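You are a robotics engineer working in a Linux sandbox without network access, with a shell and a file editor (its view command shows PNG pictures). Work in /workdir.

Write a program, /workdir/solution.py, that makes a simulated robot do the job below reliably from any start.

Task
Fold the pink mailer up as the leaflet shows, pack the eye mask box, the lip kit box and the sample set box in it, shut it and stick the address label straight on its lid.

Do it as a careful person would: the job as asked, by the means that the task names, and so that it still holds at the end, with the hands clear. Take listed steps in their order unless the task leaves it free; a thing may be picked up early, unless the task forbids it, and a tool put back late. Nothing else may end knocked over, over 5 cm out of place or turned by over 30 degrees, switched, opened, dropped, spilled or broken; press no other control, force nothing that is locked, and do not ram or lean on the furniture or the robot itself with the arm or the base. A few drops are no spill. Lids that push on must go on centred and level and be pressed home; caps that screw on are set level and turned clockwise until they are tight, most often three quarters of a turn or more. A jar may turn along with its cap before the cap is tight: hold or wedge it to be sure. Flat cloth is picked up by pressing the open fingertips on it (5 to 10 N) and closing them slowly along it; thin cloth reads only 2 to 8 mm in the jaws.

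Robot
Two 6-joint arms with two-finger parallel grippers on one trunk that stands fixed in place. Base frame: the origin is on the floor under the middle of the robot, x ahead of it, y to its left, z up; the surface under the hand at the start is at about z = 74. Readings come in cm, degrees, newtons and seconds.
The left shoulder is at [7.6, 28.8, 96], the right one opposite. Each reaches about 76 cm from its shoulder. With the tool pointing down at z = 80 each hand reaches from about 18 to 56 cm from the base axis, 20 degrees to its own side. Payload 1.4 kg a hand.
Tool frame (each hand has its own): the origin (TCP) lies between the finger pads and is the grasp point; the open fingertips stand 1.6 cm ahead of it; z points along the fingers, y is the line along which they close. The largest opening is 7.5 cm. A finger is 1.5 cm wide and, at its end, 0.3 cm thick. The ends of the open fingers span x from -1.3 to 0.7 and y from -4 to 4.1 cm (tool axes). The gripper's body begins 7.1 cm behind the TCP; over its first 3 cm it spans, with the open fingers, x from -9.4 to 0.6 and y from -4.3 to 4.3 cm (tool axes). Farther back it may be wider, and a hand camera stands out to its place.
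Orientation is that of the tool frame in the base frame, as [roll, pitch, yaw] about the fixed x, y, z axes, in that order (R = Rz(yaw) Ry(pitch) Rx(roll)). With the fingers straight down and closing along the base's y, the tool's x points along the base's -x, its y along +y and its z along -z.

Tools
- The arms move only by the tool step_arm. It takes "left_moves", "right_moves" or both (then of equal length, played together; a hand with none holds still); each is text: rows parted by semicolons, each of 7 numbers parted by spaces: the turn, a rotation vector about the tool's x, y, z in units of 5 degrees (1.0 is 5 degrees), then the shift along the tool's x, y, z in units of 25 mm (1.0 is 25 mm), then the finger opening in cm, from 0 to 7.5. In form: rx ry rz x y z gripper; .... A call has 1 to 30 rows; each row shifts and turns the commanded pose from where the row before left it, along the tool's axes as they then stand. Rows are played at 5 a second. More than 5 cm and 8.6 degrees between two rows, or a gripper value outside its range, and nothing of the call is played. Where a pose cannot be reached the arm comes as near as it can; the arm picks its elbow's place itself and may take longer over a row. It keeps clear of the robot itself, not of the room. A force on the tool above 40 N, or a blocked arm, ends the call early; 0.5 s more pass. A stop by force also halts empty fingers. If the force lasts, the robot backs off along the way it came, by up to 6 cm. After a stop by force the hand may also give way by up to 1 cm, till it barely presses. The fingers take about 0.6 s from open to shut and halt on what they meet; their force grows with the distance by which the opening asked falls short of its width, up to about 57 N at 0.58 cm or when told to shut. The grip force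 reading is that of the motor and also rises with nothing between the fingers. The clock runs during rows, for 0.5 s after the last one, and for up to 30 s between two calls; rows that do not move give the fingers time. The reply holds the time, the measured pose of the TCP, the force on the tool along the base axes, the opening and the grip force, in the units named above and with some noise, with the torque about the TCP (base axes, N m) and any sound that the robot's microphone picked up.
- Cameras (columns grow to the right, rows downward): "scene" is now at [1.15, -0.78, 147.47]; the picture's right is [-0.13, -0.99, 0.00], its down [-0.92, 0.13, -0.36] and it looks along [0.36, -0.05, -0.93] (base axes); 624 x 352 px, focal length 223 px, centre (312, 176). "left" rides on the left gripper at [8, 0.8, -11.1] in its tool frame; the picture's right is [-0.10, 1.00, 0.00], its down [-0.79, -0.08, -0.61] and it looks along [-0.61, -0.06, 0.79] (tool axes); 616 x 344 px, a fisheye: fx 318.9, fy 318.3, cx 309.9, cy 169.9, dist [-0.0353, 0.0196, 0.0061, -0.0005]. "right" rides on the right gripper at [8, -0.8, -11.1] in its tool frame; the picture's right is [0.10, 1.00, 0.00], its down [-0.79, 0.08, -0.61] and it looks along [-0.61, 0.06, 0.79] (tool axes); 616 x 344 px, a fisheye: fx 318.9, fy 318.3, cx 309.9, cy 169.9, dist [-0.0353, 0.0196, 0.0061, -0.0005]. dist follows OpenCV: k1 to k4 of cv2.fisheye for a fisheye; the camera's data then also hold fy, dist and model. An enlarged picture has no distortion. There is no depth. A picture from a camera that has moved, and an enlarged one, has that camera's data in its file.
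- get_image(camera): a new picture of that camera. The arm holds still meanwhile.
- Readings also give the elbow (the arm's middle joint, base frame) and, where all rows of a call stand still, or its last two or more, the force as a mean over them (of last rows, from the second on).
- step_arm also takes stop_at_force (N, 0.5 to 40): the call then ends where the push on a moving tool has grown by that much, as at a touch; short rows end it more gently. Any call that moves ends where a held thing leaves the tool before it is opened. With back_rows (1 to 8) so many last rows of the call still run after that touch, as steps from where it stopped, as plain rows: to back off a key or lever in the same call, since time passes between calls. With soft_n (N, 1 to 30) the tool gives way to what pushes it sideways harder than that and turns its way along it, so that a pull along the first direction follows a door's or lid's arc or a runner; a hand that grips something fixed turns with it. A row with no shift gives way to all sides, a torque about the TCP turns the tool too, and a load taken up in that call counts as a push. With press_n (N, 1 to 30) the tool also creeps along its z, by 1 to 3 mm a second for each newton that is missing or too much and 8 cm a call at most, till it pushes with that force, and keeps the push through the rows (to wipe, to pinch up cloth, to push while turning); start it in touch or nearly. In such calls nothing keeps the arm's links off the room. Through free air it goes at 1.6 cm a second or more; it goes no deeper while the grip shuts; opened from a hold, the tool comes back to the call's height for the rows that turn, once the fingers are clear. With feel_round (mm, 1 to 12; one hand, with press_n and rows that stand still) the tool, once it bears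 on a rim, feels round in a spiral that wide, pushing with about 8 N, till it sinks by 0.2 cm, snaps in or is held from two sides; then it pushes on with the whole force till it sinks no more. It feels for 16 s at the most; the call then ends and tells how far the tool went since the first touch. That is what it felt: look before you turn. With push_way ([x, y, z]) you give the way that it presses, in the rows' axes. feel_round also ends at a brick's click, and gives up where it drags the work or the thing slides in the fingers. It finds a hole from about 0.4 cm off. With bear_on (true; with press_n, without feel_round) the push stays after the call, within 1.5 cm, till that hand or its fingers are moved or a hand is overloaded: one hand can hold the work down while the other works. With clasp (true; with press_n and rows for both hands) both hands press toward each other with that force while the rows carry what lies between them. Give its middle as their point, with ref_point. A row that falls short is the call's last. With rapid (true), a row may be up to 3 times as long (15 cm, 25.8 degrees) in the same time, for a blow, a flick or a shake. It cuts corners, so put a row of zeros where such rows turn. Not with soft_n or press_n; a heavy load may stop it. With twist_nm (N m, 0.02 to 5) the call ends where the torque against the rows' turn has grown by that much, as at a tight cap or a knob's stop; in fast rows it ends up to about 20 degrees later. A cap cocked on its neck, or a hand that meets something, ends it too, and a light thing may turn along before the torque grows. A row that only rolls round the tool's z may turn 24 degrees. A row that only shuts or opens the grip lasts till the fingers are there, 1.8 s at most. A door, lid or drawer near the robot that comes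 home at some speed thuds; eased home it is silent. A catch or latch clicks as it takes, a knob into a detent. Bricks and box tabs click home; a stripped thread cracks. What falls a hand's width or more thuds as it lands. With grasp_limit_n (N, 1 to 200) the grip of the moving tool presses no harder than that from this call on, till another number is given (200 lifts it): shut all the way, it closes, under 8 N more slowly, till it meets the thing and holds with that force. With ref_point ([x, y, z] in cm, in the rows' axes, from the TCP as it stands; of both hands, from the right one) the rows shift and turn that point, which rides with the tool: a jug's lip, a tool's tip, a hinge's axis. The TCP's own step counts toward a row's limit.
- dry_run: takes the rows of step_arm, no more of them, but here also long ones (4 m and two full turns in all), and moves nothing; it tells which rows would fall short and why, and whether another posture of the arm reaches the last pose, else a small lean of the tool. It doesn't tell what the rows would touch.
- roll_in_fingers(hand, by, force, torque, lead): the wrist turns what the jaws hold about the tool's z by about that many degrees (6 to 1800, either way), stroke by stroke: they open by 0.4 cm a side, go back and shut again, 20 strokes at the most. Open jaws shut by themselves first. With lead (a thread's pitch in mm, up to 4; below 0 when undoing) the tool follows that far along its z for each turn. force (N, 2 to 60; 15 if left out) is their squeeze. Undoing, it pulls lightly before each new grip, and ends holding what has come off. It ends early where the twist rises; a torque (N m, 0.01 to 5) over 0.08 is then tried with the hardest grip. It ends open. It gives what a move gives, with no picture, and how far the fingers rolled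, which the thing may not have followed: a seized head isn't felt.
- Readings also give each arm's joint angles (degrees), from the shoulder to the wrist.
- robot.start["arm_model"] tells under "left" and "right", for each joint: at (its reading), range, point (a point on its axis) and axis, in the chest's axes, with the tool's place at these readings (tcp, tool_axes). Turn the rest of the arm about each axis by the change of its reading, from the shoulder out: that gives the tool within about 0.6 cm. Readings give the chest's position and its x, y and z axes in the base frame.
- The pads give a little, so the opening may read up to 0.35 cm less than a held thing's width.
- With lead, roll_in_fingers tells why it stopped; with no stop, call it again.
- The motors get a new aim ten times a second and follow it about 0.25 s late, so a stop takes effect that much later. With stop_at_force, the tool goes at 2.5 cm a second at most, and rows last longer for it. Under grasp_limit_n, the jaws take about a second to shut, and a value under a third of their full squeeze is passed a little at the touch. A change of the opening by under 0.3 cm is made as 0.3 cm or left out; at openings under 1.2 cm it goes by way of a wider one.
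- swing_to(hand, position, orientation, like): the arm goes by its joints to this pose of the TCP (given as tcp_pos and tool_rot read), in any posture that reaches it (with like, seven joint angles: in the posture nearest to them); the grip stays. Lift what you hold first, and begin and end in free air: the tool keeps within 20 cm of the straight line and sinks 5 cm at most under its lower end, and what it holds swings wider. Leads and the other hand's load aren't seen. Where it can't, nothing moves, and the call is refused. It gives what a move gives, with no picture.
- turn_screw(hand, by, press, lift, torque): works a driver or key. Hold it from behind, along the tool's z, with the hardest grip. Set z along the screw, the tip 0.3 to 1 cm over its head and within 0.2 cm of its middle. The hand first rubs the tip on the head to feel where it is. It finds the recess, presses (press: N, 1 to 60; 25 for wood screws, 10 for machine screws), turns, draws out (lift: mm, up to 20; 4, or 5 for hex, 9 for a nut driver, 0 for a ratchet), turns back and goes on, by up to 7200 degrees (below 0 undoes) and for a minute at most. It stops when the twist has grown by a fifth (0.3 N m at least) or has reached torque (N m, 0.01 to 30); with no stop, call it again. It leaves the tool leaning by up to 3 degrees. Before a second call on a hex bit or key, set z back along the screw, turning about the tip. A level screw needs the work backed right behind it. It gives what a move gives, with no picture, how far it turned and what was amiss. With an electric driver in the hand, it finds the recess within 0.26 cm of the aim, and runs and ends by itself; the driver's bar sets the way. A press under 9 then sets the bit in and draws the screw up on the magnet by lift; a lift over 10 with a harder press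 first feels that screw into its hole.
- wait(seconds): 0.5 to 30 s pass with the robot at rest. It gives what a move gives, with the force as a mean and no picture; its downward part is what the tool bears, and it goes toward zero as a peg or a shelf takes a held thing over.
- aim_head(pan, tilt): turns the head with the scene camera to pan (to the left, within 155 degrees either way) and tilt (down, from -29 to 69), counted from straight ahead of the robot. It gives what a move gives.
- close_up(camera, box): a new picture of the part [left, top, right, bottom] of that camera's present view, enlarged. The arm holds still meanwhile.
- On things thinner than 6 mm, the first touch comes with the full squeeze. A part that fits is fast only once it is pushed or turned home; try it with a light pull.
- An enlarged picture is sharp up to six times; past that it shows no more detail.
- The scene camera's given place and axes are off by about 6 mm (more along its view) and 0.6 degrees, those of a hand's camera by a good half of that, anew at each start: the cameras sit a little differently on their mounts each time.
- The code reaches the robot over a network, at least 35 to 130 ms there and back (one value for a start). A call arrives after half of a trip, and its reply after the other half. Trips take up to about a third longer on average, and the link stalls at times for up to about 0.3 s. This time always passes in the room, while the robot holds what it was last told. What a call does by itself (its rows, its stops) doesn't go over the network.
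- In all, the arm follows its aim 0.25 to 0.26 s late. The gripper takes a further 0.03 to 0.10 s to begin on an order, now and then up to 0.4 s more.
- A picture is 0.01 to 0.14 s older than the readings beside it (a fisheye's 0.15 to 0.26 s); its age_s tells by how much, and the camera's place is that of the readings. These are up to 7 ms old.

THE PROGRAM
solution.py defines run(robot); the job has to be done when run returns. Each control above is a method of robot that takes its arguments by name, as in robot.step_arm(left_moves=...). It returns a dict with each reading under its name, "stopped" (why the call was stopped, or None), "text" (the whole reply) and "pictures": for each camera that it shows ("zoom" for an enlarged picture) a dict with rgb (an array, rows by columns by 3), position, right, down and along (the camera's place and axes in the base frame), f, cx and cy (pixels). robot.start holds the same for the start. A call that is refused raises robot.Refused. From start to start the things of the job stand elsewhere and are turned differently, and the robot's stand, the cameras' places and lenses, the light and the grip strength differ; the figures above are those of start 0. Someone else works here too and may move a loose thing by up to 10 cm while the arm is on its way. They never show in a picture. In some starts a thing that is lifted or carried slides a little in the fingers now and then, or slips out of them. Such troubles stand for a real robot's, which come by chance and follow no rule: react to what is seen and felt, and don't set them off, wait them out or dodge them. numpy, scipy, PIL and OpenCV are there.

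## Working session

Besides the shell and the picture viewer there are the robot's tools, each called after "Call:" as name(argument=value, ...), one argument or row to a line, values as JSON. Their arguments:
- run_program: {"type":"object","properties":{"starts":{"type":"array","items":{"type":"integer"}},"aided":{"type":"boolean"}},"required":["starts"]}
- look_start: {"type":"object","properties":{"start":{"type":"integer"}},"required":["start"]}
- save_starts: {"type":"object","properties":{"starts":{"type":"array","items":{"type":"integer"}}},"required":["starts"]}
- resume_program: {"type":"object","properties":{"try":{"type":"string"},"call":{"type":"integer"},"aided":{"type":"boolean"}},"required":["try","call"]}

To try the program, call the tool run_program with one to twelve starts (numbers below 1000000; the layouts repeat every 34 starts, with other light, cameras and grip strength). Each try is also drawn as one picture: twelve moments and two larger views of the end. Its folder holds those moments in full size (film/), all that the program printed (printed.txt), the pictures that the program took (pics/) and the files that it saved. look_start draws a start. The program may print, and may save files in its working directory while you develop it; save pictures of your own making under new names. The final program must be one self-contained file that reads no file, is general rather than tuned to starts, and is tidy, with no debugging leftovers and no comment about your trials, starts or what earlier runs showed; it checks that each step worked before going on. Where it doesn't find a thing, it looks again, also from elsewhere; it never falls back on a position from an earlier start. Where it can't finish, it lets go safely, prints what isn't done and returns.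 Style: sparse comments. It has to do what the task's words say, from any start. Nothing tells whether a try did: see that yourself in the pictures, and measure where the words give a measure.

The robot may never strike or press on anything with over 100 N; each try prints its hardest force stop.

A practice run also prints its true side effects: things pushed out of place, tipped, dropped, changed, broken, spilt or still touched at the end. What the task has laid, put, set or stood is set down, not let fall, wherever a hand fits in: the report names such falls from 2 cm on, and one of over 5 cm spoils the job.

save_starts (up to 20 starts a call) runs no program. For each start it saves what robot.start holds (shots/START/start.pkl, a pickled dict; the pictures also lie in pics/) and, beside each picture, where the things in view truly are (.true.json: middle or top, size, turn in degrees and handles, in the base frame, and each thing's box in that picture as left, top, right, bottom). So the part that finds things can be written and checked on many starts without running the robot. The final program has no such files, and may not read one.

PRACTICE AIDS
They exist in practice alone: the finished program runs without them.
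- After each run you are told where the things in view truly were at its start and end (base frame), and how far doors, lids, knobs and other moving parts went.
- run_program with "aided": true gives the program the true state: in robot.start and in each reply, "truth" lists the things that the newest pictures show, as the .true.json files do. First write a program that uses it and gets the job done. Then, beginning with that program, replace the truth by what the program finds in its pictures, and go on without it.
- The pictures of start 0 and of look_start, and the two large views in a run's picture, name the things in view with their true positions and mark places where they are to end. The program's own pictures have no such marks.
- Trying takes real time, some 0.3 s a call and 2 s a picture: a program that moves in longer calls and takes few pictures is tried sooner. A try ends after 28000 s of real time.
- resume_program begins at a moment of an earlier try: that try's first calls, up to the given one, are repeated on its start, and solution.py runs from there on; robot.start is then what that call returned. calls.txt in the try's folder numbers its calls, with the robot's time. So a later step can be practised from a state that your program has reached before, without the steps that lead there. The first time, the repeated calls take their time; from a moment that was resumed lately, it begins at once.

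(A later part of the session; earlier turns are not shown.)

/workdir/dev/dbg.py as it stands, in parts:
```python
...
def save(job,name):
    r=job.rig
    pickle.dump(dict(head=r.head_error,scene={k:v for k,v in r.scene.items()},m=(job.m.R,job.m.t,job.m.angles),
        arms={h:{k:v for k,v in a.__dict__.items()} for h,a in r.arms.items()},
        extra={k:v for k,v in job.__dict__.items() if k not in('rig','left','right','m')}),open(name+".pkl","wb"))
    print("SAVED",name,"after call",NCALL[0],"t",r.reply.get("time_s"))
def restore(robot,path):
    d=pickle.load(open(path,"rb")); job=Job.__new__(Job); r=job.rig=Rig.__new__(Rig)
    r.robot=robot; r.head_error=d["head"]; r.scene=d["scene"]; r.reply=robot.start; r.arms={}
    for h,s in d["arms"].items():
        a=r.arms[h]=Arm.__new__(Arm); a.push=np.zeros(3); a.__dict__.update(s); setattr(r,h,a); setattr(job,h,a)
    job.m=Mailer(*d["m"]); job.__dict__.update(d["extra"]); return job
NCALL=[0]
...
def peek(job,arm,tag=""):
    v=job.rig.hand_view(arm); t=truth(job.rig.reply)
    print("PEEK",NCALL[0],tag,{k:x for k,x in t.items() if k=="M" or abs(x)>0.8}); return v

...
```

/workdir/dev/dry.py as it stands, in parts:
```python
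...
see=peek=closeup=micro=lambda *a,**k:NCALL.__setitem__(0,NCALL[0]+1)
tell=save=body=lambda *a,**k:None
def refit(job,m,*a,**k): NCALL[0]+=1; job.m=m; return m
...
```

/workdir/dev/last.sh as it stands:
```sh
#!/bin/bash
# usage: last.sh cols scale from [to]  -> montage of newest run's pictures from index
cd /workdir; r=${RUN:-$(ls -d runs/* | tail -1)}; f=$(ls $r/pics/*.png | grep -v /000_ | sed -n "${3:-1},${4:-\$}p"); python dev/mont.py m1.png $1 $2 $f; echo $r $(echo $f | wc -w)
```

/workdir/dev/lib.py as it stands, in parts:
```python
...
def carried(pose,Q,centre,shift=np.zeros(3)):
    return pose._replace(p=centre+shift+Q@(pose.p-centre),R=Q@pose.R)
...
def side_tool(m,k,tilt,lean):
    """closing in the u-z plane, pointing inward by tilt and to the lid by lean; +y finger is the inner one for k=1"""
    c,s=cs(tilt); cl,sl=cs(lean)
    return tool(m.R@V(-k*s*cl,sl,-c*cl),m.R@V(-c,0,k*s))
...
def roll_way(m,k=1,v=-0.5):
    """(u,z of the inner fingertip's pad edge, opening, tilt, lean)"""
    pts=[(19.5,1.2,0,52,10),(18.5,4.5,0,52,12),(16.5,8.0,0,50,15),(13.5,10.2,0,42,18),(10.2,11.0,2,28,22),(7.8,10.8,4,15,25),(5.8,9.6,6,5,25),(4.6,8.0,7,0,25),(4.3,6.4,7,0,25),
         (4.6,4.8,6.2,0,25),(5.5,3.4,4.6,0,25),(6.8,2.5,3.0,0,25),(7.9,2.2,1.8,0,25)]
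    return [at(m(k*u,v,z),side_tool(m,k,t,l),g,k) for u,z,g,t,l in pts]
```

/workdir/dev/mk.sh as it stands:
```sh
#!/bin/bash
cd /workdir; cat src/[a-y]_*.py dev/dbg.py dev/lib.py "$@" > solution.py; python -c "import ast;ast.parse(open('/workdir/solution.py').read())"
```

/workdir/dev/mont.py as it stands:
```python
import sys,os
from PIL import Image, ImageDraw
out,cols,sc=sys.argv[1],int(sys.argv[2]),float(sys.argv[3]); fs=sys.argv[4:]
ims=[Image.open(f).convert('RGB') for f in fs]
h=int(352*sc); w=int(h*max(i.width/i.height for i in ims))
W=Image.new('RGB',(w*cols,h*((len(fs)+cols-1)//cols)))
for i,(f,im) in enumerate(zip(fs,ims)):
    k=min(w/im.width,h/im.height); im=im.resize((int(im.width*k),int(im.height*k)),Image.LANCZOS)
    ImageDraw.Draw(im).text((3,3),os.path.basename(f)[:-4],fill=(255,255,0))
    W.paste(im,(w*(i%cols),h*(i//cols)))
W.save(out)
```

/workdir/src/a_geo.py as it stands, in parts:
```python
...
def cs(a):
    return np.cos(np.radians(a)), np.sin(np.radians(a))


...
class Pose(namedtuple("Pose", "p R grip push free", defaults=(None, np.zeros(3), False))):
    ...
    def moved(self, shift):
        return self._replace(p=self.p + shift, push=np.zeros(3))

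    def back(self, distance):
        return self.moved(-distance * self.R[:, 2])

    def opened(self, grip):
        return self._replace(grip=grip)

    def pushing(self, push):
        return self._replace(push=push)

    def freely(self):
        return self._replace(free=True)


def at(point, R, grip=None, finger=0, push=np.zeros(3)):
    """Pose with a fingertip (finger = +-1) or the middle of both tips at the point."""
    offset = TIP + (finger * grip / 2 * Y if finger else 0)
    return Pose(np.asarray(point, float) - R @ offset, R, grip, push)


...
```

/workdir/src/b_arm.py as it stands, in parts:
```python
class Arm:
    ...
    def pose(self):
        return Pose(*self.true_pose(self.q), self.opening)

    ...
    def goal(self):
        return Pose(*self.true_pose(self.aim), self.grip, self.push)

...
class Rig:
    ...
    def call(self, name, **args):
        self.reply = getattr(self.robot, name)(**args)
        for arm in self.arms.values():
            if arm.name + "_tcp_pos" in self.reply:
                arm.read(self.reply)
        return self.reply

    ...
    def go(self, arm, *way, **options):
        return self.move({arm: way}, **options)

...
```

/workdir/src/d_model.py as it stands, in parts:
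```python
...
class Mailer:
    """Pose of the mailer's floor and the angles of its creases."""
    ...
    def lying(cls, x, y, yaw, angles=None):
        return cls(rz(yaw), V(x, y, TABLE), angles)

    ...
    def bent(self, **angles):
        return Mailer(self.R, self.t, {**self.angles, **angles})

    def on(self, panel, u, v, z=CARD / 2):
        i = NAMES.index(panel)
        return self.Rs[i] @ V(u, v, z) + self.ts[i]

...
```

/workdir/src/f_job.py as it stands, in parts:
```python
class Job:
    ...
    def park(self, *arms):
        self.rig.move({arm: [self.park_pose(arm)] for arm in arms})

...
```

View /workdir/m1.png

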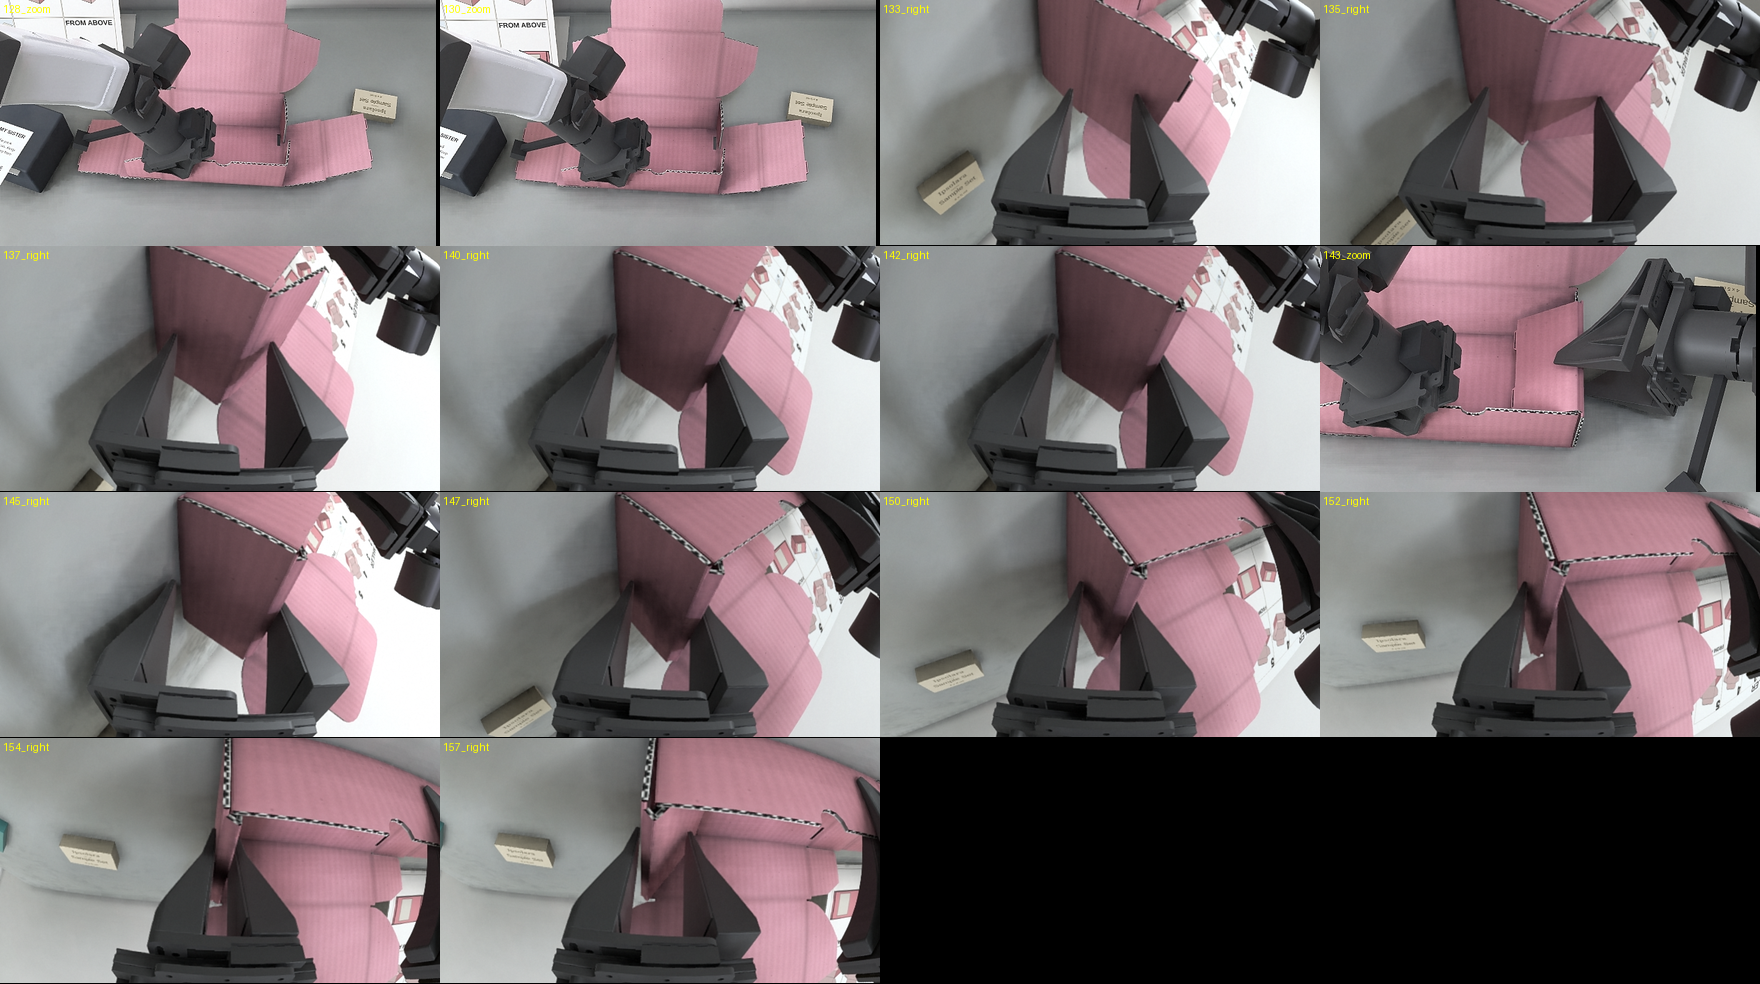

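```bash
cd /workdir && cat > dev/e.py <<'EOF'
def run(robot):
    job=restore(robot,"/workdir/runs/040_start4/ready.pkl"); NCALL[0]=92; rig=job.rig; m=job.m
    L,Rt=job.left,job.right; U=m.R[:,0]
    rig.go(L,L.goal.moved(-2.2*Z),speed=1)
    m=refit(job,m.bent(front=90),dict(front=2,back=5,earBR=6,earFR=6)); save(job,"ready")
    def P(v,z,g,l=28): return at(m(8.9,v,z),side_tool(m,1,0,l),g)
    S=P(0.9,1.9,4)
    rig.go(Rt,S.back(9).freely(),S); tell(job,Rt); peek(job,Rt)
    S=S.opened(0.2)
    rig.go(Rt,S.opened(1.5),S.opened(1.5),S,S,S,S,S); tell(job,Rt,"pinch"); print("grip",rig.reply["right_gripper_force"]); peek(job,Rt); see(job,uvz=(6,0,3),half=16)
    for F in (3,8,14,20):
        C=P(0.9,0.8,0.2).pushing(-F*Z); rig.go(Rt,C,C,C,speed=0.5); tell(job,Rt,F); print("grip",rig.reply["right_gripper_force"]); peek(job,Rt)
    see(job,uvz=(6,0,3),half=16); save(job,"dragged")
EOF
dev/mk.sh dev/e.py; python dev/dry.py
```

```text
grip 0
grip 0
grip 0
grip 0
grip 0
dry ok 108
```

Call:
resume_program(
  try="040_start4",
  call=92,
  aided=true,
)

```text
start 4: the program ran to its end; ended at 360 s after 17 calls; force stops 0; side effects: parcel front is still touched; parcel right front ear is still touched; parcel right back ear is still touched; picture: runs/053_start4/film.png
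truly, at the start (base frame, cm): pink mailer middle [36.6, -5.0, 74.1], turned -91.0 degrees; eye mask box middle [46.0, -43.1, 74.8], turned -52.0 degrees; pink mailer inside top [37.0, -5.0, 74.3], turned -91.0 degrees; lip kit box middle [29.1, -38.5, 74.8], turned -45.0 degrees; sample set box middle [51.3, -26.4, 74.8], turned 76.0 degrees; address label middle [39.3, 32.5, 81.5], turned -111.0 degrees; pink mailer right inner wall middle [36.3, -24.4, 74.1], turned to 0.0 degrees (shut 90.0, open 0.0); label feeder middle [42.6, 31.2, 77.7], turned -111.0 degrees; pink mailer right wall top middle [36.4, -21.0, 74.1], turned to 0.0 degrees (shut 90.0, open 0.0); pink mailer right front ear middle [27.5, -16.5, 74.1], turned to -0.0 degrees (shut 90.0, open 0.0); pink mailer right outer wall middle [36.4, -17.5, 74.1], turned to -0.0 degrees (shut 90.0, open 0.0); pink mailer right back ear middle [45.4, -16.8, 74.1], turned to 0.0 degrees (shut 90.0, open 0.0); pink mailer front wall middle [27.6, -4.9, 74.1], turned to 0.0 degrees (shut 90.0, open 0.0); pink mailer left inner wall middle [37.0, 14.4, 74.1], turned to 0.0 degrees (shut 90.0, open 0.0); mailer leaflet middle [63.4, 36.2, 87.3], turned -90.0 degrees; pink mailer left wall top middle [36.9, 11.0, 74.1], turned to 0.0 degrees (shut 90.0, open 0.0)
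truly, at the end (base frame, cm): pink mailer middle [41.6, -0.2, 74.3], turned -94.0 degrees; eye mask box middle [46.0, -43.1, 74.8], turned -52.0 degrees; pink mailer inside top [42.0, -0.2, 74.4], turned -94.0 degrees; lip kit box middle [29.1, -38.5, 74.8], turned -45.0 degrees; sample set box middle [51.3, -26.4, 74.8], turned 76.0 degrees; address label middle [39.3, 32.5, 81.5], turned -111.0 degrees; pink mailer right front ear middle [37.7, -8.9, 77.4], turned to 91.4 degrees (shut 90.0, open 0.0); pink mailer right back ear middle [45.0, -9.4, 77.7], turned to 91.3 degrees (shut 90.0, open 0.0); pink mailer right outer wall middle [40.8, -12.6, 74.3], turned to 0.8 degrees (shut 90.0, open 0.0); pink mailer left front ear middle [36.6, 11.8, 77.5], turned to 1.2 degrees (shut 90.0, open 0.0); pink mailer front wall middle [35.7, 0.2, 77.5], turned to 88.8 degrees (shut 90.0, open 0.0); pink mailer right wall top middle [40.5, -16.1, 74.3], turned to 0.9 degrees (shut 90.0, open 0.0); pink mailer left outer wall middle [42.5, 12.3, 74.4], turned to 0.5 degrees (shut 90.0, open 0.0); pink mailer right inner wall middle [40.3, -19.5, 74.4], turned to 0.7 degrees (shut 90.0, open 0.0); pink mailer back wall middle [48.2, -0.6, 77.3], turned to 78.5 degrees (shut 90.0, open 0.0); pink mailer left wall top middle [42.7, 15.8, 74.5], turned to -0.5 degrees (shut 90.0, open 0.0)
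truly, parts that move: pink mailer right inner wall turns from 90 (shut) to 0 (open) degrees: 0 at the start, 0 to 0.7 on the way, 0.7 at the end; pink mailer right wall top turns from 90 (shut) to 0 (open) degrees: 0 at the start, 0 to 1 on the way, 0.9 at the end; pink mailer right front ear turns from 90 (shut) to 0 (open) degrees: -0 at the start, -0 to 92 on the way, 91.4 at the end; pink mailer right outer wall turns from 90 (shut) to 0 (open) degrees: -0 at the start, -0 to 2.6 on the way, 0.8 at the end; pink mailer right back ear turns from 90 (shut) to 0 (open) degrees: 0 at the start, 0 to 92.6 on the way, 91.3 at the end; pink mailer front wall turns from 90 (shut) to 0 (open) degrees: 0 at the start, 0 to 90.9 on the way, 88.8 at the end; pink mailer left inner wall turns from 90 (shut) to 0 (open) degrees: 0 at the start, -0.8 to 0 on the way, -0.6 at the end; pink mailer left wall top turns from 90 (shut) to 0 (open) degrees: 0 at the start, -0.7 to 0 on the way, -0.5 at the end
SEE 94  {'M': ([41.4, -0.3, 74.3], -94.0, 1), 'earFL': 1.2, 'front': 88.7, 'earBL': -1.1, 'back': 75.7, 'earFR': 83.6, 'earBR': 87.9}
   FIT [40.69 -0.69 74.  ] -94.1 tilt 0 {'front': (90, 2.0), 'back': (74, 0.4), 'earBR': (88, 6.0), 'earFR': (84, 6.0)} 0.59 140
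SAVED ready after call 94 t None
 [95] right tip [9.12 0.95 2.34] goal [8.92 0.89 1.89] F [ 0.95 -2.04 -0.1 ] dq [ 0.02 -1.32  1.38 -1.24  0.5  -0.87] open 3.99
PEEK 96  {'M': ([41.4, -0.3, 74.3], -94.0, 1), 'earFR': 83.6, 'earBR': 87.9, 'earFL': 1.2, 'front': 88.7, 'topR': 0.9, 'back': 75.7}
   NOTE 97 stopped in row 6 (right hand): the held thing left the tool; the commanded pose is now the measured one
pinch [98] right tip [8.88 0.92 2.35] goal [8.92 0.89 1.89] F [ 2.87 -2.3   3.8 ] dq [ 0.21 -0.83  0.19  0.24  0.51  0.26] open 0.2
grip 49.8
PEEK 99  {'M': ([41.5, -0.3, 74.3], -94.0, 1), 'earFR': 91.7, 'earBR': 91.6, 'earFL': 1.2, 'front': 88.5, 'topR': 0.9, 'back': 75.2}
SEE 100  {'M': ([41.5, -0.3, 74.3], -94.0, 1), 'earFR': 91.7, 'earBR': 91.6, 'earFL': 1.2, 'front': 88.5, 'topR': 0.9, 'back': 75.2}
3 [101] right tip [8.83 0.94 2.16] goal [8.92 0.89 0.79] F [ 1.9  -4.08 11.7 ] dq [ 0.25 -2.25 -0.14  1.87  0.55  0.34] open 0.2
grip 50.0
PEEK 102  {'M': ([41.5, -0.2, 74.3], -94.0, 1), 'earFR': 91.8, 'earBR': 91.8, 'earFL': 1.2, 'front': 88.5, 'topR': 0.9, 'back': 75.4}
8 [103] right tip [8.93 0.91 2.02] goal [8.92 0.89 0.79] F [ 2.92 -4.21 17.  ] dq [ 0.21 -2.07 -0.08  1.83  0.62  0.36] open 0.2
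grip 50.2
PEEK 104  {'M': ([41.5, -0.2, 74.3], -94.0, 1), 'earFR': 92.0, 'earBR': 91.9, 'earFL': 1.2, 'front': 88.6, 'topR': 0.9, 'back': 75.6}
14 [105] right tip [9.01 0.73 1.67] goal [8.92 0.89 0.79] F [ 2.4  -5.35 21.5 ] dq [ 0.33 -1.59  0.04  1.73  0.76  0.52] open 0.23
grip 50.1
PEEK 106  {'M': ([41.6, -0.2, 74.3], -94.0, 1), 'earFR': 91.6, 'earBR': 91.4, 'earFL': 1.2, 'front': 88.6, 'topR': 0.9, 'back': 78.1}
20 [107] right tip [9.34 0.21 1.03] goal [8.92 0.89 0.79] F [ 0.87 -3.55 25.3 ] dq [ 0.45 -0.82  0.32  2.06  0.82  0.69] open 0.23
grip 49.2
PEEK 108  {'M': ([41.6, -0.2, 74.3], -94.0, 1), 'earFR': 91.4, 'earBR': 91.3, 'earFL': 1.2, 'front': 88.8, 'topR': 0.9, 'back': 78.5}
SEE 109  {'M': ([41.6, -0.2, 74.3], -94.0, 1), 'earFR': 91.4, 'earBR': 91.3, 'earFL': 1.2, 'front': 88.8, 'topR': 0.9, 'back': 78.5}
SAVED dragged after call 109 t None
```

```bash
cd /workdir && cut -c1-250 runs/053_start4/printed.txt | head -40; dev/last.sh 3 0.9
```

```text
SEE 94  {'M': ([41.4, -0.3, 74.3], -94.0, 1), 'earFL': 1.2, 'front': 88.7, 'earBL': -1.1, 'back': 75.7, 'earFR': 83.6, 'earBR': 87.9}
   FIT [40.69 -0.69 74.  ] -94.1 tilt 0 {'front': (90, 2.0), 'back': (74, 0.4), 'earBR': (88, 6.0), 'earFR': (84, 6.0)} 0.59 140
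SAVED ready after call 94 t None
 [95] right tip [9.12 0.95 2.34] goal [8.92 0.89 1.89] F [ 0.95 -2.04 -0.1 ] dq [ 0.02 -1.32  1.38 -1.24  0.5  -0.87] open 3.99
PEEK 96  {'M': ([41.4, -0.3, 74.3], -94.0, 1), 'earFR': 83.6, 'earBR': 87.9, 'earFL': 1.2, 'front': 88.7, 'topR': 0.9, 'back': 75.7}
   NOTE 97 stopped in row 6 (right hand): the held thing left the tool; the commanded pose is now the measured one
pinch [98] right tip [8.88 0.92 2.35] goal [8.92 0.89 1.89] F [ 2.87 -2.3   3.8 ] dq [ 0.21 -0.83  0.19  0.24  0.51  0.26] open 0.2
grip 49.8
PEEK 99  {'M': ([41.5, -0.3, 74.3], -94.0, 1), 'earFR': 91.7, 'earBR': 91.6, 'earFL': 1.2, 'front': 88.5, 'topR': 0.9, 'back': 75.2}
SEE 100  {'M': ([41.5, -0.3, 74.3], -94.0, 1), 'earFR': 91.7, 'earBR': 91.6, 'earFL': 1.2, 'front': 88.5, 'topR': 0.9, 'back': 75.2}
3 [101] right tip [8.83 0.94 2.16] goal [8.92 0.89 0.79] F [ 1.9  -4.08 11.7 ] dq [ 0.25 -2.25 -0.14  1.87  0.55  0.34] open 0.2
grip 50.0
PEEK 102  {'M': ([41.5, -0.2, 74.3], -94.0, 1), 'earFR': 91.8, 'earBR': 91.8, 'earFL': 1.2, 'front': 88.5, 'topR': 0.9, 'back': 75.4}
8 [103] right tip [8.93 0.91 2.02] goal [8.92 0.89 0.79] F [ 2.92 -4.21 17.  ] dq [ 0.21 -2.07 -0.08  1.83  0.62  0.36] open 0.2
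grip 50.2
PEEK 104  {'M': ([41.5, -0.2, 74.3], -94.0, 1), 'earFR': 92.0, 'earBR': 91.9, 'earFL': 1.2, 'front': 88.6, 'topR': 0.9, 'back': 75.6}
14 [105] right tip [9.01 0.73 1.67] goal [8.92 0.89 0.79] F [ 2.4  -5.35 21.5 ] dq [ 0.33 -1.59  0.04  1.73  0.76  0.52] open 0.23
grip 50.1
PEEK 106  {'M': ([41.6, -0.2, 74.3], -94.0, 1), 'earFR': 91.6, 'earBR': 91.4, 'earFL': 1.2, 'front': 88.6, 'topR': 0.9, 'back': 78.1}
20 [107] right tip [9.34 0.21 1.03] goal [8.92 0.89 0.79] F [ 0.87 -3.55 25.3 ] dq [ 0.45 -0.82  0.32  2.06  0.82  0.69] open 0.23
grip 49.2
PEEK 108  {'M': ([41.6, -0.2, 74.3], -94.0, 1), 'earFR': 91.4, 'earBR': 91.3, 'earFL': 1.2, 'front': 88.8, 'topR': 0.9, 'back': 78.5}
SEE 109  {'M': ([41.6, -0.2, 74.3], -94.0, 1), 'earFR': 91.4, 'earBR': 91.3, 'earFL': 1.2, 'front': 88.8, 'topR': 0.9, 'back': 78.5}
SAVED dragged after call 109 t None
runs/053_start4 10
```

View /workdir/m1.png

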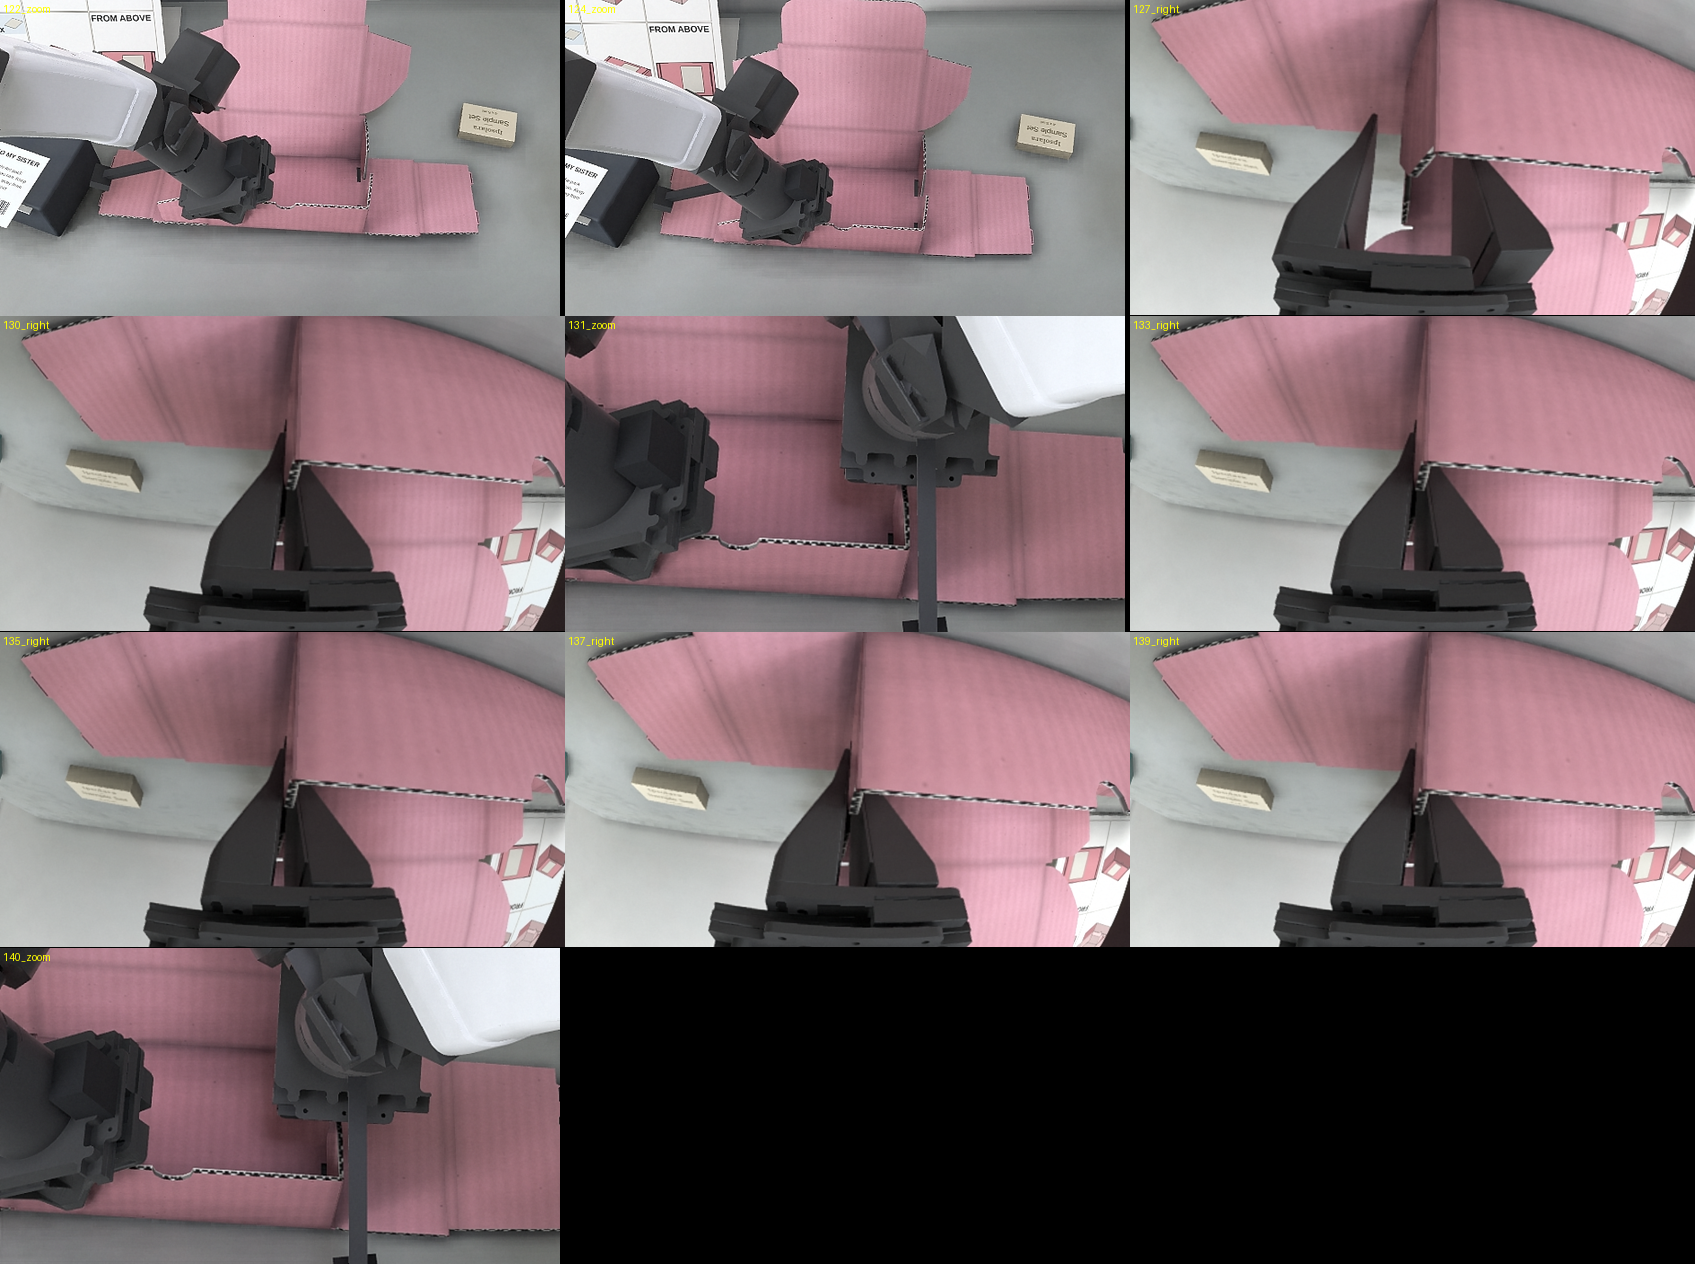

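```bash
cd /workdir && cat > dev/e.py <<'EOF'
def run(robot):
    job=restore(robot,"/workdir/runs/053_start4/ready.pkl"); NCALL[0]=94; rig=job.rig; m=job.m
    L,Rt=job.left,job.right; U=m.R[:,0]
    def P(v,z,g,l=28): return at(m(8.9,v,z),side_tool(m,1,0,l),g)
    S=P(0.9,1.9,4)
    rig.go(Rt,S.back(9).freely(),S)
    def grip(g,n,**k):
        Rt.grip=g; r=rig.call("step_arm",right_moves=";".join([f"0 0 0 0 0 0 {g}"]*n),**k); return r["right_opening"],r["right_gripper_force"],r["time_s"]
    for g in (0.55,0.45,0.38,0.32,0.27):
        grip(1.5,3); print(g,grip(g,4),grip(g,5))
    for lim in (2,4,7):
        grip(1.5,3); print("lim",lim,grip(0,3,grasp_limit_n=lim),grip(0,5),grip(0,10))
    grip(1.5,3); print("lim",4,grip(0,3,grasp_limit_n=4),grip(0,5),grip(0,10))
    for F in (3,8,14):
        C=P(0.9,0.8,0).pushing(-F*Z); rig.go(Rt,C,C,C,speed=0.5); tell(job,Rt,F); print("grip",rig.reply["right_gripper_force"]); peek(job,Rt)
    see(job,uvz=(6,0,3),half=16); save(job,"dragged")
EOF
dev/mk.sh dev/e.py; tail -3 runs/053_start4/calls.txt | cut -c1-150; sed -n 92,96p runs/053_start4/calls.txt | cut -c1-120
```

```text
107 359.3 s step_arm
108 359.4 s get_image
109 359.5 s close_up
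92 345.5 s close_up
93 346.7 s step_arm
94 346.8 s close_up
95 349.9 s step_arm
96 350.0 s get_image
```

Call:
resume_program(
  try="053_start4",
  call=94,
  aided=true,
)

```text
start 4: the program ran to its end; ended at 413 s after 39 calls; force stops 0; side effects: parcel is still touched; parcel front is still touched; parcel right front ear is still touched; parcel right back ear is still touched; parcel right side is still touched; parcel lid is still touched; picture: runs/054_start4/film.png
truly, at the start (base frame, cm): pink mailer middle [36.6, -5.0, 74.1], turned -91.0 degrees; eye mask box middle [46.0, -43.1, 74.8], turned -52.0 degrees; pink mailer inside top [37.0, -5.0, 74.3], turned -91.0 degrees; lip kit box middle [29.1, -38.5, 74.8], turned -45.0 degrees; sample set box middle [51.3, -26.4, 74.8], turned 76.0 degrees; address label middle [39.3, 32.5, 81.5], turned -111.0 degrees; pink mailer right inner wall middle [36.3, -24.4, 74.1], turned to 0.0 degrees (shut 90.0, open 0.0); label feeder middle [42.6, 31.2, 77.7], turned -111.0 degrees; pink mailer right wall top middle [36.4, -21.0, 74.1], turned to 0.0 degrees (shut 90.0, open 0.0); pink mailer right front ear middle [27.5, -16.5, 74.1], turned to -0.0 degrees (shut 90.0, open 0.0); pink mailer right outer wall middle [36.4, -17.5, 74.1], turned to -0.0 degrees (shut 90.0, open 0.0); pink mailer right back ear middle [45.4, -16.8, 74.1], turned to 0.0 degrees (shut 90.0, open 0.0); pink mailer front wall middle [27.6, -4.9, 74.1], turned to 0.0 degrees (shut 90.0, open 0.0); pink mailer left inner wall middle [37.0, 14.4, 74.1], turned to 0.0 degrees (shut 90.0, open 0.0); mailer leaflet middle [63.4, 36.2, 87.3], turned -90.0 degrees; pink mailer left wall top middle [36.9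, 11.0, 74.1], turned to 0.0 degrees (shut 90.0, open 0.0)
truly, at the end (base frame, cm): pink mailer middle [41.5, -0.2, 74.3], turned -94.0 degrees; eye mask box middle [46.0, -43.1, 74.8], turned -52.0 degrees; pink mailer inside top [41.9, -0.3, 74.4], turned -94.0 degrees; lip kit box middle [29.1, -38.5, 74.8], turned -45.0 degrees; sample set box middle [51.3, -26.4, 74.8], turned 76.0 degrees; address label middle [39.3, 32.5, 81.5], turned -111.0 degrees; pink mailer right front ear middle [37.6, -9.1, 77.3], turned to 87.5 degrees (shut 90.0, open 0.0); pink mailer right back ear middle [44.1, -9.5, 77.1], turned to 87.7 degrees (shut 90.0, open 0.0); pink mailer right outer wall middle [40.6, -12.7, 74.2], turned to 0.4 degrees (shut 90.0, open 0.0); pink mailer left front ear middle [36.5, 11.8, 77.4], turned to 1.1 degrees (shut 90.0, open 0.0); pink mailer front wall middle [35.6, 0.2, 77.5], turned to 89.0 degrees (shut 90.0, open 0.0); pink mailer right wall top middle [40.4, -16.2, 74.3], turned to 0.8 degrees (shut 90.0, open 0.0); pink mailer left outer wall middle [42.4, 12.2, 74.3], turned to 0.5 degrees (shut 90.0, open 0.0); pink mailer right inner wall middle [40.2, -19.6, 74.4], turned to 0.7 degrees (shut 90.0, open 0.0); pink mailer back wall middle [47.3, -0.7, 77.3], turned to 92.3 degrees (shut 90.0, open 0.0); pink mailer left wall top middle [42.6, 15.7, 74.4], turned to -0.5 degrees (shut 90.0, open 0.0)
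truly, parts that move: pink mailer right inner wall turns from 90 (shut) to 0 (open) degrees: 0 at the start, 0 to 0.7 on the way, 0.7 at the end; pink mailer right wall top turns from 90 (shut) to 0 (open) degrees: 0 at the start, 0 to 0.9 on the way, 0.8 at the end; pink mailer right front ear turns from 90 (shut) to 0 (open) degrees: -0 at the start, -0 to 90.7 on the way, 87.5 at the end; pink mailer right outer wall turns from 90 (shut) to 0 (open) degrees: -0 at the start, -0 to 0.8 on the way, 0.4 at the end; pink mailer right back ear turns from 90 (shut) to 0 (open) degrees: 0 at the start, 0 to 91.4 on the way, 87.7 at the end; pink mailer front wall turns from 90 (shut) to 0 (open) degrees: 0 at the start, 0 to 89 on the way, 89 at the end; pink mailer left inner wall turns from 90 (shut) to 0 (open) degrees: 0 at the start, -0.6 to 0 on the way, -0.6 at the end; pink mailer left wall top turns from 90 (shut) to 0 (open) degrees: 0 at the start, -0.5 to 0 on the way, -0.5 at the end
0.55 (0.59, 0.4, 352.8) (0.59, 0.8, 354.4)
0.45 (0.4, 0.3, 357.4) (0.4, 0.2, 359.1)
0.38 (0.36, 0.3, 362.1) (0.36, 0.4, 363.6)
0.32 (0.33, 0.3, 366.6) (0.33, 0.0, 368.2)
0.27 (0.3, 1.6, 375.8) (0.3, 2.3, 377.4)
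lim 2 (0.26, 5.7, 381.1) (0.26, 6.0, 382.7) (0.26, 5.6, 385.3)
lim 4 (0.26, 8.2, 388.8) (0.26, 7.6, 390.4) (0.26, 8.2, 393.0)
lim 7 (0.3, 4.7, 396.0) (0.3, 4.0, 397.7) (0.3, 4.7, 400.3)
lim 4 (0.26, 7.5, 404.0) (0.26, 7.7, 405.6) (0.26, 7.6, 408.2)
3 [127] right tip [9.35 0.53 0.79] goal [8.92 0.89 0.79] F [-0.37 -0.43  2.9 ] dq [-0.01 -0.76  1.43 -0.66  0.14 -1.05] open 0.3
grip 5.6
PEEK 128  {'M': ([41.5, -0.3, 74.3], -94.0, 1), 'earFR': 87.7, 'earBR': 87.8, 'earFL': 1.2, 'front': 88.5, 'back': 92.1}
8 [129] right tip [9.4  0.47 0.65] goal [8.92 0.89 0.79] F [ 0.05 -0.6   7.  ] dq [-0.06 -0.48  1.26 -0.45  0.02 -1.17] open 0.3
grip 5.9
PEEK 130  {'M': ([41.5, -0.2, 74.3], -94.0, 1), 'earFR': 87.5, 'earBR': 87.7, 'earFL': 1.2, 'front': 88.8, 'back': 92.3}
14 [131] right tip [9.52 0.31 0.43] goal [8.92 0.89 0.79] F [-0.61 -1.25 10.5 ] dq [-0.08 -0.2   1.32 -0.33 -0.06 -1.23] open 0.3
grip 6.8
PEEK 132  {'M': ([41.5, -0.2, 74.3], -94.0, 1), 'earFR': 87.5, 'earBR': 87.7, 'earFL': 1.1, 'front': 89.0, 'back': 92.3}
SEE 133  {'M': ([41.5, -0.2, 74.3], -94.0, 1), 'earFR': 87.5, 'earBR': 87.7, 'earFL': 1.1, 'front': 89.0, 'back': 92.3}
SAVED dragged after call 133 t None
```

```bash
cd /workdir
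cat > dev/e.py <<'EOF'
def run(robot):
    job=restore(robot,"/workdir/runs/054_start4/dragged.pkl"); NCALL[0]=133; rig=job.rig; m=job.m
    L,Rt=job.left,job.right
    A=Rt.pose.opened(0); rig.go(Rt,A,A,A,A,A,grasp_limit_n=200); print("grip",rig.reply["right_gripper_force"])
    B=L.pose.opened(2); rig.go(L,B,B,B,B.back(8)); job.park(L)
    m=refit(job,m.bent(back=92,front=89,earBR=88,earFR=88),dict(front=2,back=2,lid=4))
    A=Rt.pose.opened(0); m1=Mailer.lying(39,-7,-90,m.angles); Q=m1.R@m.R.T
    A1=carried(A,Q,m.t,m1.t-m.t)
    rig.go(Rt,A.moved(1.5*Z),A1.moved(1.5*Z),A1.pushing(-5*Z),speed=1.5)
    m=refit(job,m1,dict(front=2,back=2,lid=4)); U=-m.R[:,0]
    def back(a): return at(m.bent(earBL=a).on("earBL",-8.98-3.5,5.9+1.8,-0.35),side_tool(m,-1,45,np.interp(a,(0,130),(0,40))),0)
    S=back(-20)
    rig.go(L,S.moved(6*U+6*Z).freely(),S._replace(p=S.p+4*U),S)
    rig.go(L,*[back(a) for a in range(0,181,15)],speed=2); tell(job,L); see(job,uvz=(-4,0,3),half=20)
    rig.call("wait",seconds=2)
    rig.go(L,*[back(a) for a in range(150,59,-15)],back(60).moved(4*U+6*Z))
    def front(a): c,s=cs(a); return at(m(-9-3.6*c-0.4*s,-5.9+3.6*s-0.6*c,3.8),side_tool(m,-1,20,np.interp(a,(0,120),(10,0))),0)
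    S=front(-30)
    rig.go(L,S.moved(8*Z).freely(),S)
    rig.go(L,*[front(a) for a in range(-15,181,15)],speed=2); tell(job,L,"front"); see(job,uvz=(-4,0,3),half=20)
    rig.call("wait",seconds=1)
    rig.go(L,*[front(a) for a in range(165,59,-15)],front(60).moved(8*U+8*Z))
    m=refit(job,m.bent(earBL=90,earFL=90),dict(front=2,back=2,lid=4,earBL=8,earFL=8),uvz=(-4,0,3),half=24); save(job,"leftears")
    A1=Rt.goal
    rig.go(Rt,A1.moved(4*Z),speed=1.5); see(job)
    way=roll_way(m,-1); S=way[0]
    rig.go(L,S.moved(6*U+5*Z).freely(),S.moved(6*U),S); peek(job,L)
    rig.go(Rt,A1,speed=1.5); see(job); save(job,"under")
    for a,b in ((1,3),(3,5),(5,7),(7,9),(9,11),(11,13)):
        rig.go(L,*way[a:b],speed=1.5); tell(job,L,b,-1); peek(job,L)
    save(job,"rolled")
    C=at(m(-8.95,-0.5,2.4),side_tool(m,-1,0,25),0); rig.go(L,C,C,C,C); tell(job,L,"shut"); peek(job,L); see(job,uvz=(-4,0,3),half=20)
    C=C.opened(3); rig.go(L,C,C,C,C); peek(job,L,"open")
EOF
dev/mk.sh dev/e.py; python dev/dry.py
```

```text
grip 0
dry ok 173
```

Call:
resume_program(
  try="054_start4",
  call=133,
  aided=true,
)

```text
start 4: the program ran to its end; ended at 466 s after 40 calls; force stops 1, the hardest at 49 N; side effects: parcel is still touched; parcel right front ear is still touched; parcel right back ear is still touched; parcel left front ear is still touched; parcel lid is still touched; picture: runs/055_start4/film.png
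truly, at the start (base frame, cm): pink mailer middle [36.6, -5.0, 74.1], turned -91.0 degrees; eye mask box middle [46.0, -43.1, 74.8], turned -52.0 degrees; pink mailer inside top [37.0, -5.0, 74.3], turned -91.0 degrees; lip kit box middle [29.1, -38.5, 74.8], turned -45.0 degrees; sample set box middle [51.3, -26.4, 74.8], turned 76.0 degrees; address label middle [39.3, 32.5, 81.5], turned -111.0 degrees; pink mailer right inner wall middle [36.3, -24.4, 74.1], turned to 0.0 degrees (shut 90.0, open 0.0); label feeder middle [42.6, 31.2, 77.7], turned -111.0 degrees; pink mailer right wall top middle [36.4, -21.0, 74.1], turned to 0.0 degrees (shut 90.0, open 0.0); pink mailer right front ear middle [27.5, -16.5, 74.1], turned to -0.0 degrees (shut 90.0, open 0.0); pink mailer right outer wall middle [36.4, -17.5, 74.1], turned to -0.0 degrees (shut 90.0, open 0.0); pink mailer right back ear middle [45.4, -16.8, 74.1], turned to 0.0 degrees (shut 90.0, open 0.0); pink mailer front wall middle [27.6, -4.9, 74.1], turned to 0.0 degrees (shut 90.0, open 0.0); pink mailer left inner wall middle [37.0, 14.4, 74.1], turned to 0.0 degrees (shut 90.0, open 0.0); mailer leaflet middle [63.4, 36.2, 87.3], turned -90.0 degrees; pink mailer left wall top middle [36.9, 11.0, 74.1], turned to 0.0 degrees (shut 90.0, open 0.0)
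truly, at the end (base frame, cm): pink mailer middle [39.9, -7.9, 74.1], turned -93.0 degrees; eye mask box middle [46.0, -43.1, 74.8], turned -52.0 degrees; pink mailer inside top [40.3, -7.9, 74.3], turned -93.0 degrees; lip kit box middle [29.1, -38.5, 74.8], turned -45.0 degrees; sample set box middle [51.3, -26.4, 74.8], turned 76.0 degrees; address label middle [39.3, 32.5, 81.5], turned -111.0 degrees; pink mailer right front ear middle [36.2, -16.8, 77.2], turned to 88.4 degrees (shut 90.0, open 0.0); pink mailer right back ear middle [42.7, -17.0, 77.1], turned to 88.9 degrees (shut 90.0, open 0.0); pink mailer right outer wall middle [39.4, -20.3, 74.2], turned to 0.6 degrees (shut 90.0, open 0.0); pink mailer left front ear middle [35.6, 3.7, 77.2], turned to 26.2 degrees (shut 90.0, open 0.0); pink mailer left outer wall middle [40.5, 4.6, 74.2], turned to 0.4 degrees (shut 90.0, open 0.0); pink mailer left back ear middle [43.5, 1.4, 77.1], turned to 80.7 degrees (shut 90.0, open 0.0); pink mailer right wall top middle [39.2, -23.8, 74.2], turned to 0.8 degrees (shut 90.0, open 0.0); pink mailer left wall top middle [40.6, 8.1, 74.2], turned to 0.5 degrees (shut 90.0, open 0.0); pink mailer front wall middle [34.0, -7.6, 77.3], turned to 88.5 degrees (shut 90.0, open 0.0); pink mailer right inner wall middle [39.1, -27.3, 74.4], turned to 0.7 degrees (shut 90.0, open 0.0)
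truly, parts that move: pink mailer right inner wall turns from 90 (shut) to 0 (open) degrees: 0 at the start, 0 to 0.7 on the way, 0.7 at the end; pink mailer right wall top turns from 90 (shut) to 0 (open) degrees: 0 at the start, 0 to 0.9 on the way, 0.8 at the end; pink mailer right front ear turns from 90 (shut) to 0 (open) degrees: -0 at the start, -0 to 92.3 on the way, 88.4 at the end; pink mailer right outer wall turns from 90 (shut) to 0 (open) degrees: -0 at the start, -0.1 to 0.8 on the way, 0.6 at the end; pink mailer right back ear turns from 90 (shut) to 0 (open) degrees: 0 at the start, 0 to 92 on the way, 88.9 at the end; pink mailer front wall turns from 90 (shut) to 0 (open) degrees: 0 at the start, 0 to 89.1 on the way, 88.5 at the end; pink mailer left inner wall turns from 90 (shut) to 0 (open) degrees: 0 at the start, -0.6 to 0.3 on the way, 0.3 at the end; pink mailer left wall top turns from 90 (shut) to 0 (open) degrees: 0 at the start, -0.5 to 0.5 on the way, 0.5 at the end
4  -1.6 ] open 0.0
PEEK 158  {'M': ([38.9, -7.5, 74.1], -88.0, 0), 'earFR': 90.8, 'earBR': 90.7, 'earFL': 54.3, 'earBL': 81.7, 'wingL': -1.4, 'front~': 89, 'back~': 91}
   NOTE 159 stops so far: 1, the hardest at 49 N
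5 [159] left tip [-10.27  -0.13  10.08] goal [-10.21  -0.51  10.98] F [-0.91 -0.69 -0.1 ] dq [ 0.55  1.01  0.99 -2.81  2.06 -0.88] open 2.01
PEEK 160  {'M': ([38.9, -7.5, 74.1], -88.0, 0), 'earFR': 90.8, 'earBR': 90.7, 'wingL': -1.4, 'earBL': 81.7, 'earFL': 54.3, 'front': 88.2, 'back~': 91}
   NOTE 161 stops so far: 1, the hardest at 49 N
7 [161] left tip [-6.09 -0.06  8.4 ] goal [-5.81 -0.51  9.58] F [-0.42 -1.29 -0.9 ] dq [ 0.95  1.08  1.48 -2.73  3.87  1.11] open 5.97
PEEK 162  {'M': ([39.9, -7.9, 74.1], -93.0, 0), 'earFR': 88.5, 'earBR': 89.0, 'earFL': 54.2, 'wingL': -1.4, 'earBL': 81.7, 'front': 88.5, 'back~': 92}
   NOTE 163 stops so far: 1, the hardest at 49 N
9 [163] left tip [-4.74 -0.18  5.21] goal [-4.31 -0.51  6.39] F [-0.  -0.2  0.1] dq [ 0.21  1.04  1.4  -2.64  2.02 -0.6 ] open 6.96
PEEK 164  {'M': ([39.9, -7.9, 74.1], -93.0, 0), 'earFR': 88.5, 'earBR': 88.9, 'earFL': 54.2, 'earBL': 81.7, 'front': 88.5, 'wingL': -1.4, 'back~': 92}
   NOTE 165 stops so far: 1, the hardest at 49 N
11 [165] left tip [-5.9   0.08  2.3 ] goal [-5.51 -0.51  3.39] F [-0.41 -0.49  1.2 ] dq [ 0.09  1.44  0.68 -2.58  2.21 -0.79] open 4.55
PEEK 166  {'M': ([39.9, -7.9, 74.1], -93.0, 0), 'earFR': 88.5, 'earBR': 88.9, 'earFL': 44.7, 'earBL': 81.7, 'front': 88.5, 'back~': 92}
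   NOTE 167 stops so far: 1, the hardest at 49 N
13 [167] left tip [-8.02  0.11  1.27] goal [-7.91 -0.51  2.19] F [ 1.09 -0.52 -0.3 ] dq [ 0.36  1.55  0.21 -2.49  2.33 -0.55] open 1.75
PEEK 168  {'M': ([39.9, -7.9, 74.1], -93.0, 0), 'earFR': 88.4, 'earBR': 88.9, 'earFL': 36.5, 'earBL': 80.7, 'front': 88.5, 'back~': 91}
SAVED rolled after call 168 t None
   NOTE 169 stops so far: 1, the hardest at 49 N
shut [169] left tip [-9.26 -0.04  1.12] goal [-8.96 -0.51  2.39] F [ 1.4   0.08 -0.8 ] dq [ 0.34  1.98  0.38 -2.53  2.4  -0.62] open 0.0
PEEK 170  {'M': ([39.9, -7.9, 74.1], -93.0, 0), 'earFR': 88.4, 'earFL': 41.1, 'earBR': 88.9, 'earBL': 80.7, 'front': 88.5, 'back~': 91}
SEE 171  {'M': ([39.9, -7.9, 74.1], -93.0, 0), 'earFR': 88.4, 'earFL': 41.1, 'earBR': 88.9, 'earBL': 80.7, 'front': 88.5, 'back~': 91}
   NOTE 172 stops so far: 1, the hardest at 49 N
PEEK 173 open {'M': ([39.9, -7.9, 74.1], -93.0, 0), 'earFR': 88.4, 'earBR': 88.9, 'earFL': 26.2, 'earBL': 80.7, 'front': 88.5, 'back~': 92}
```

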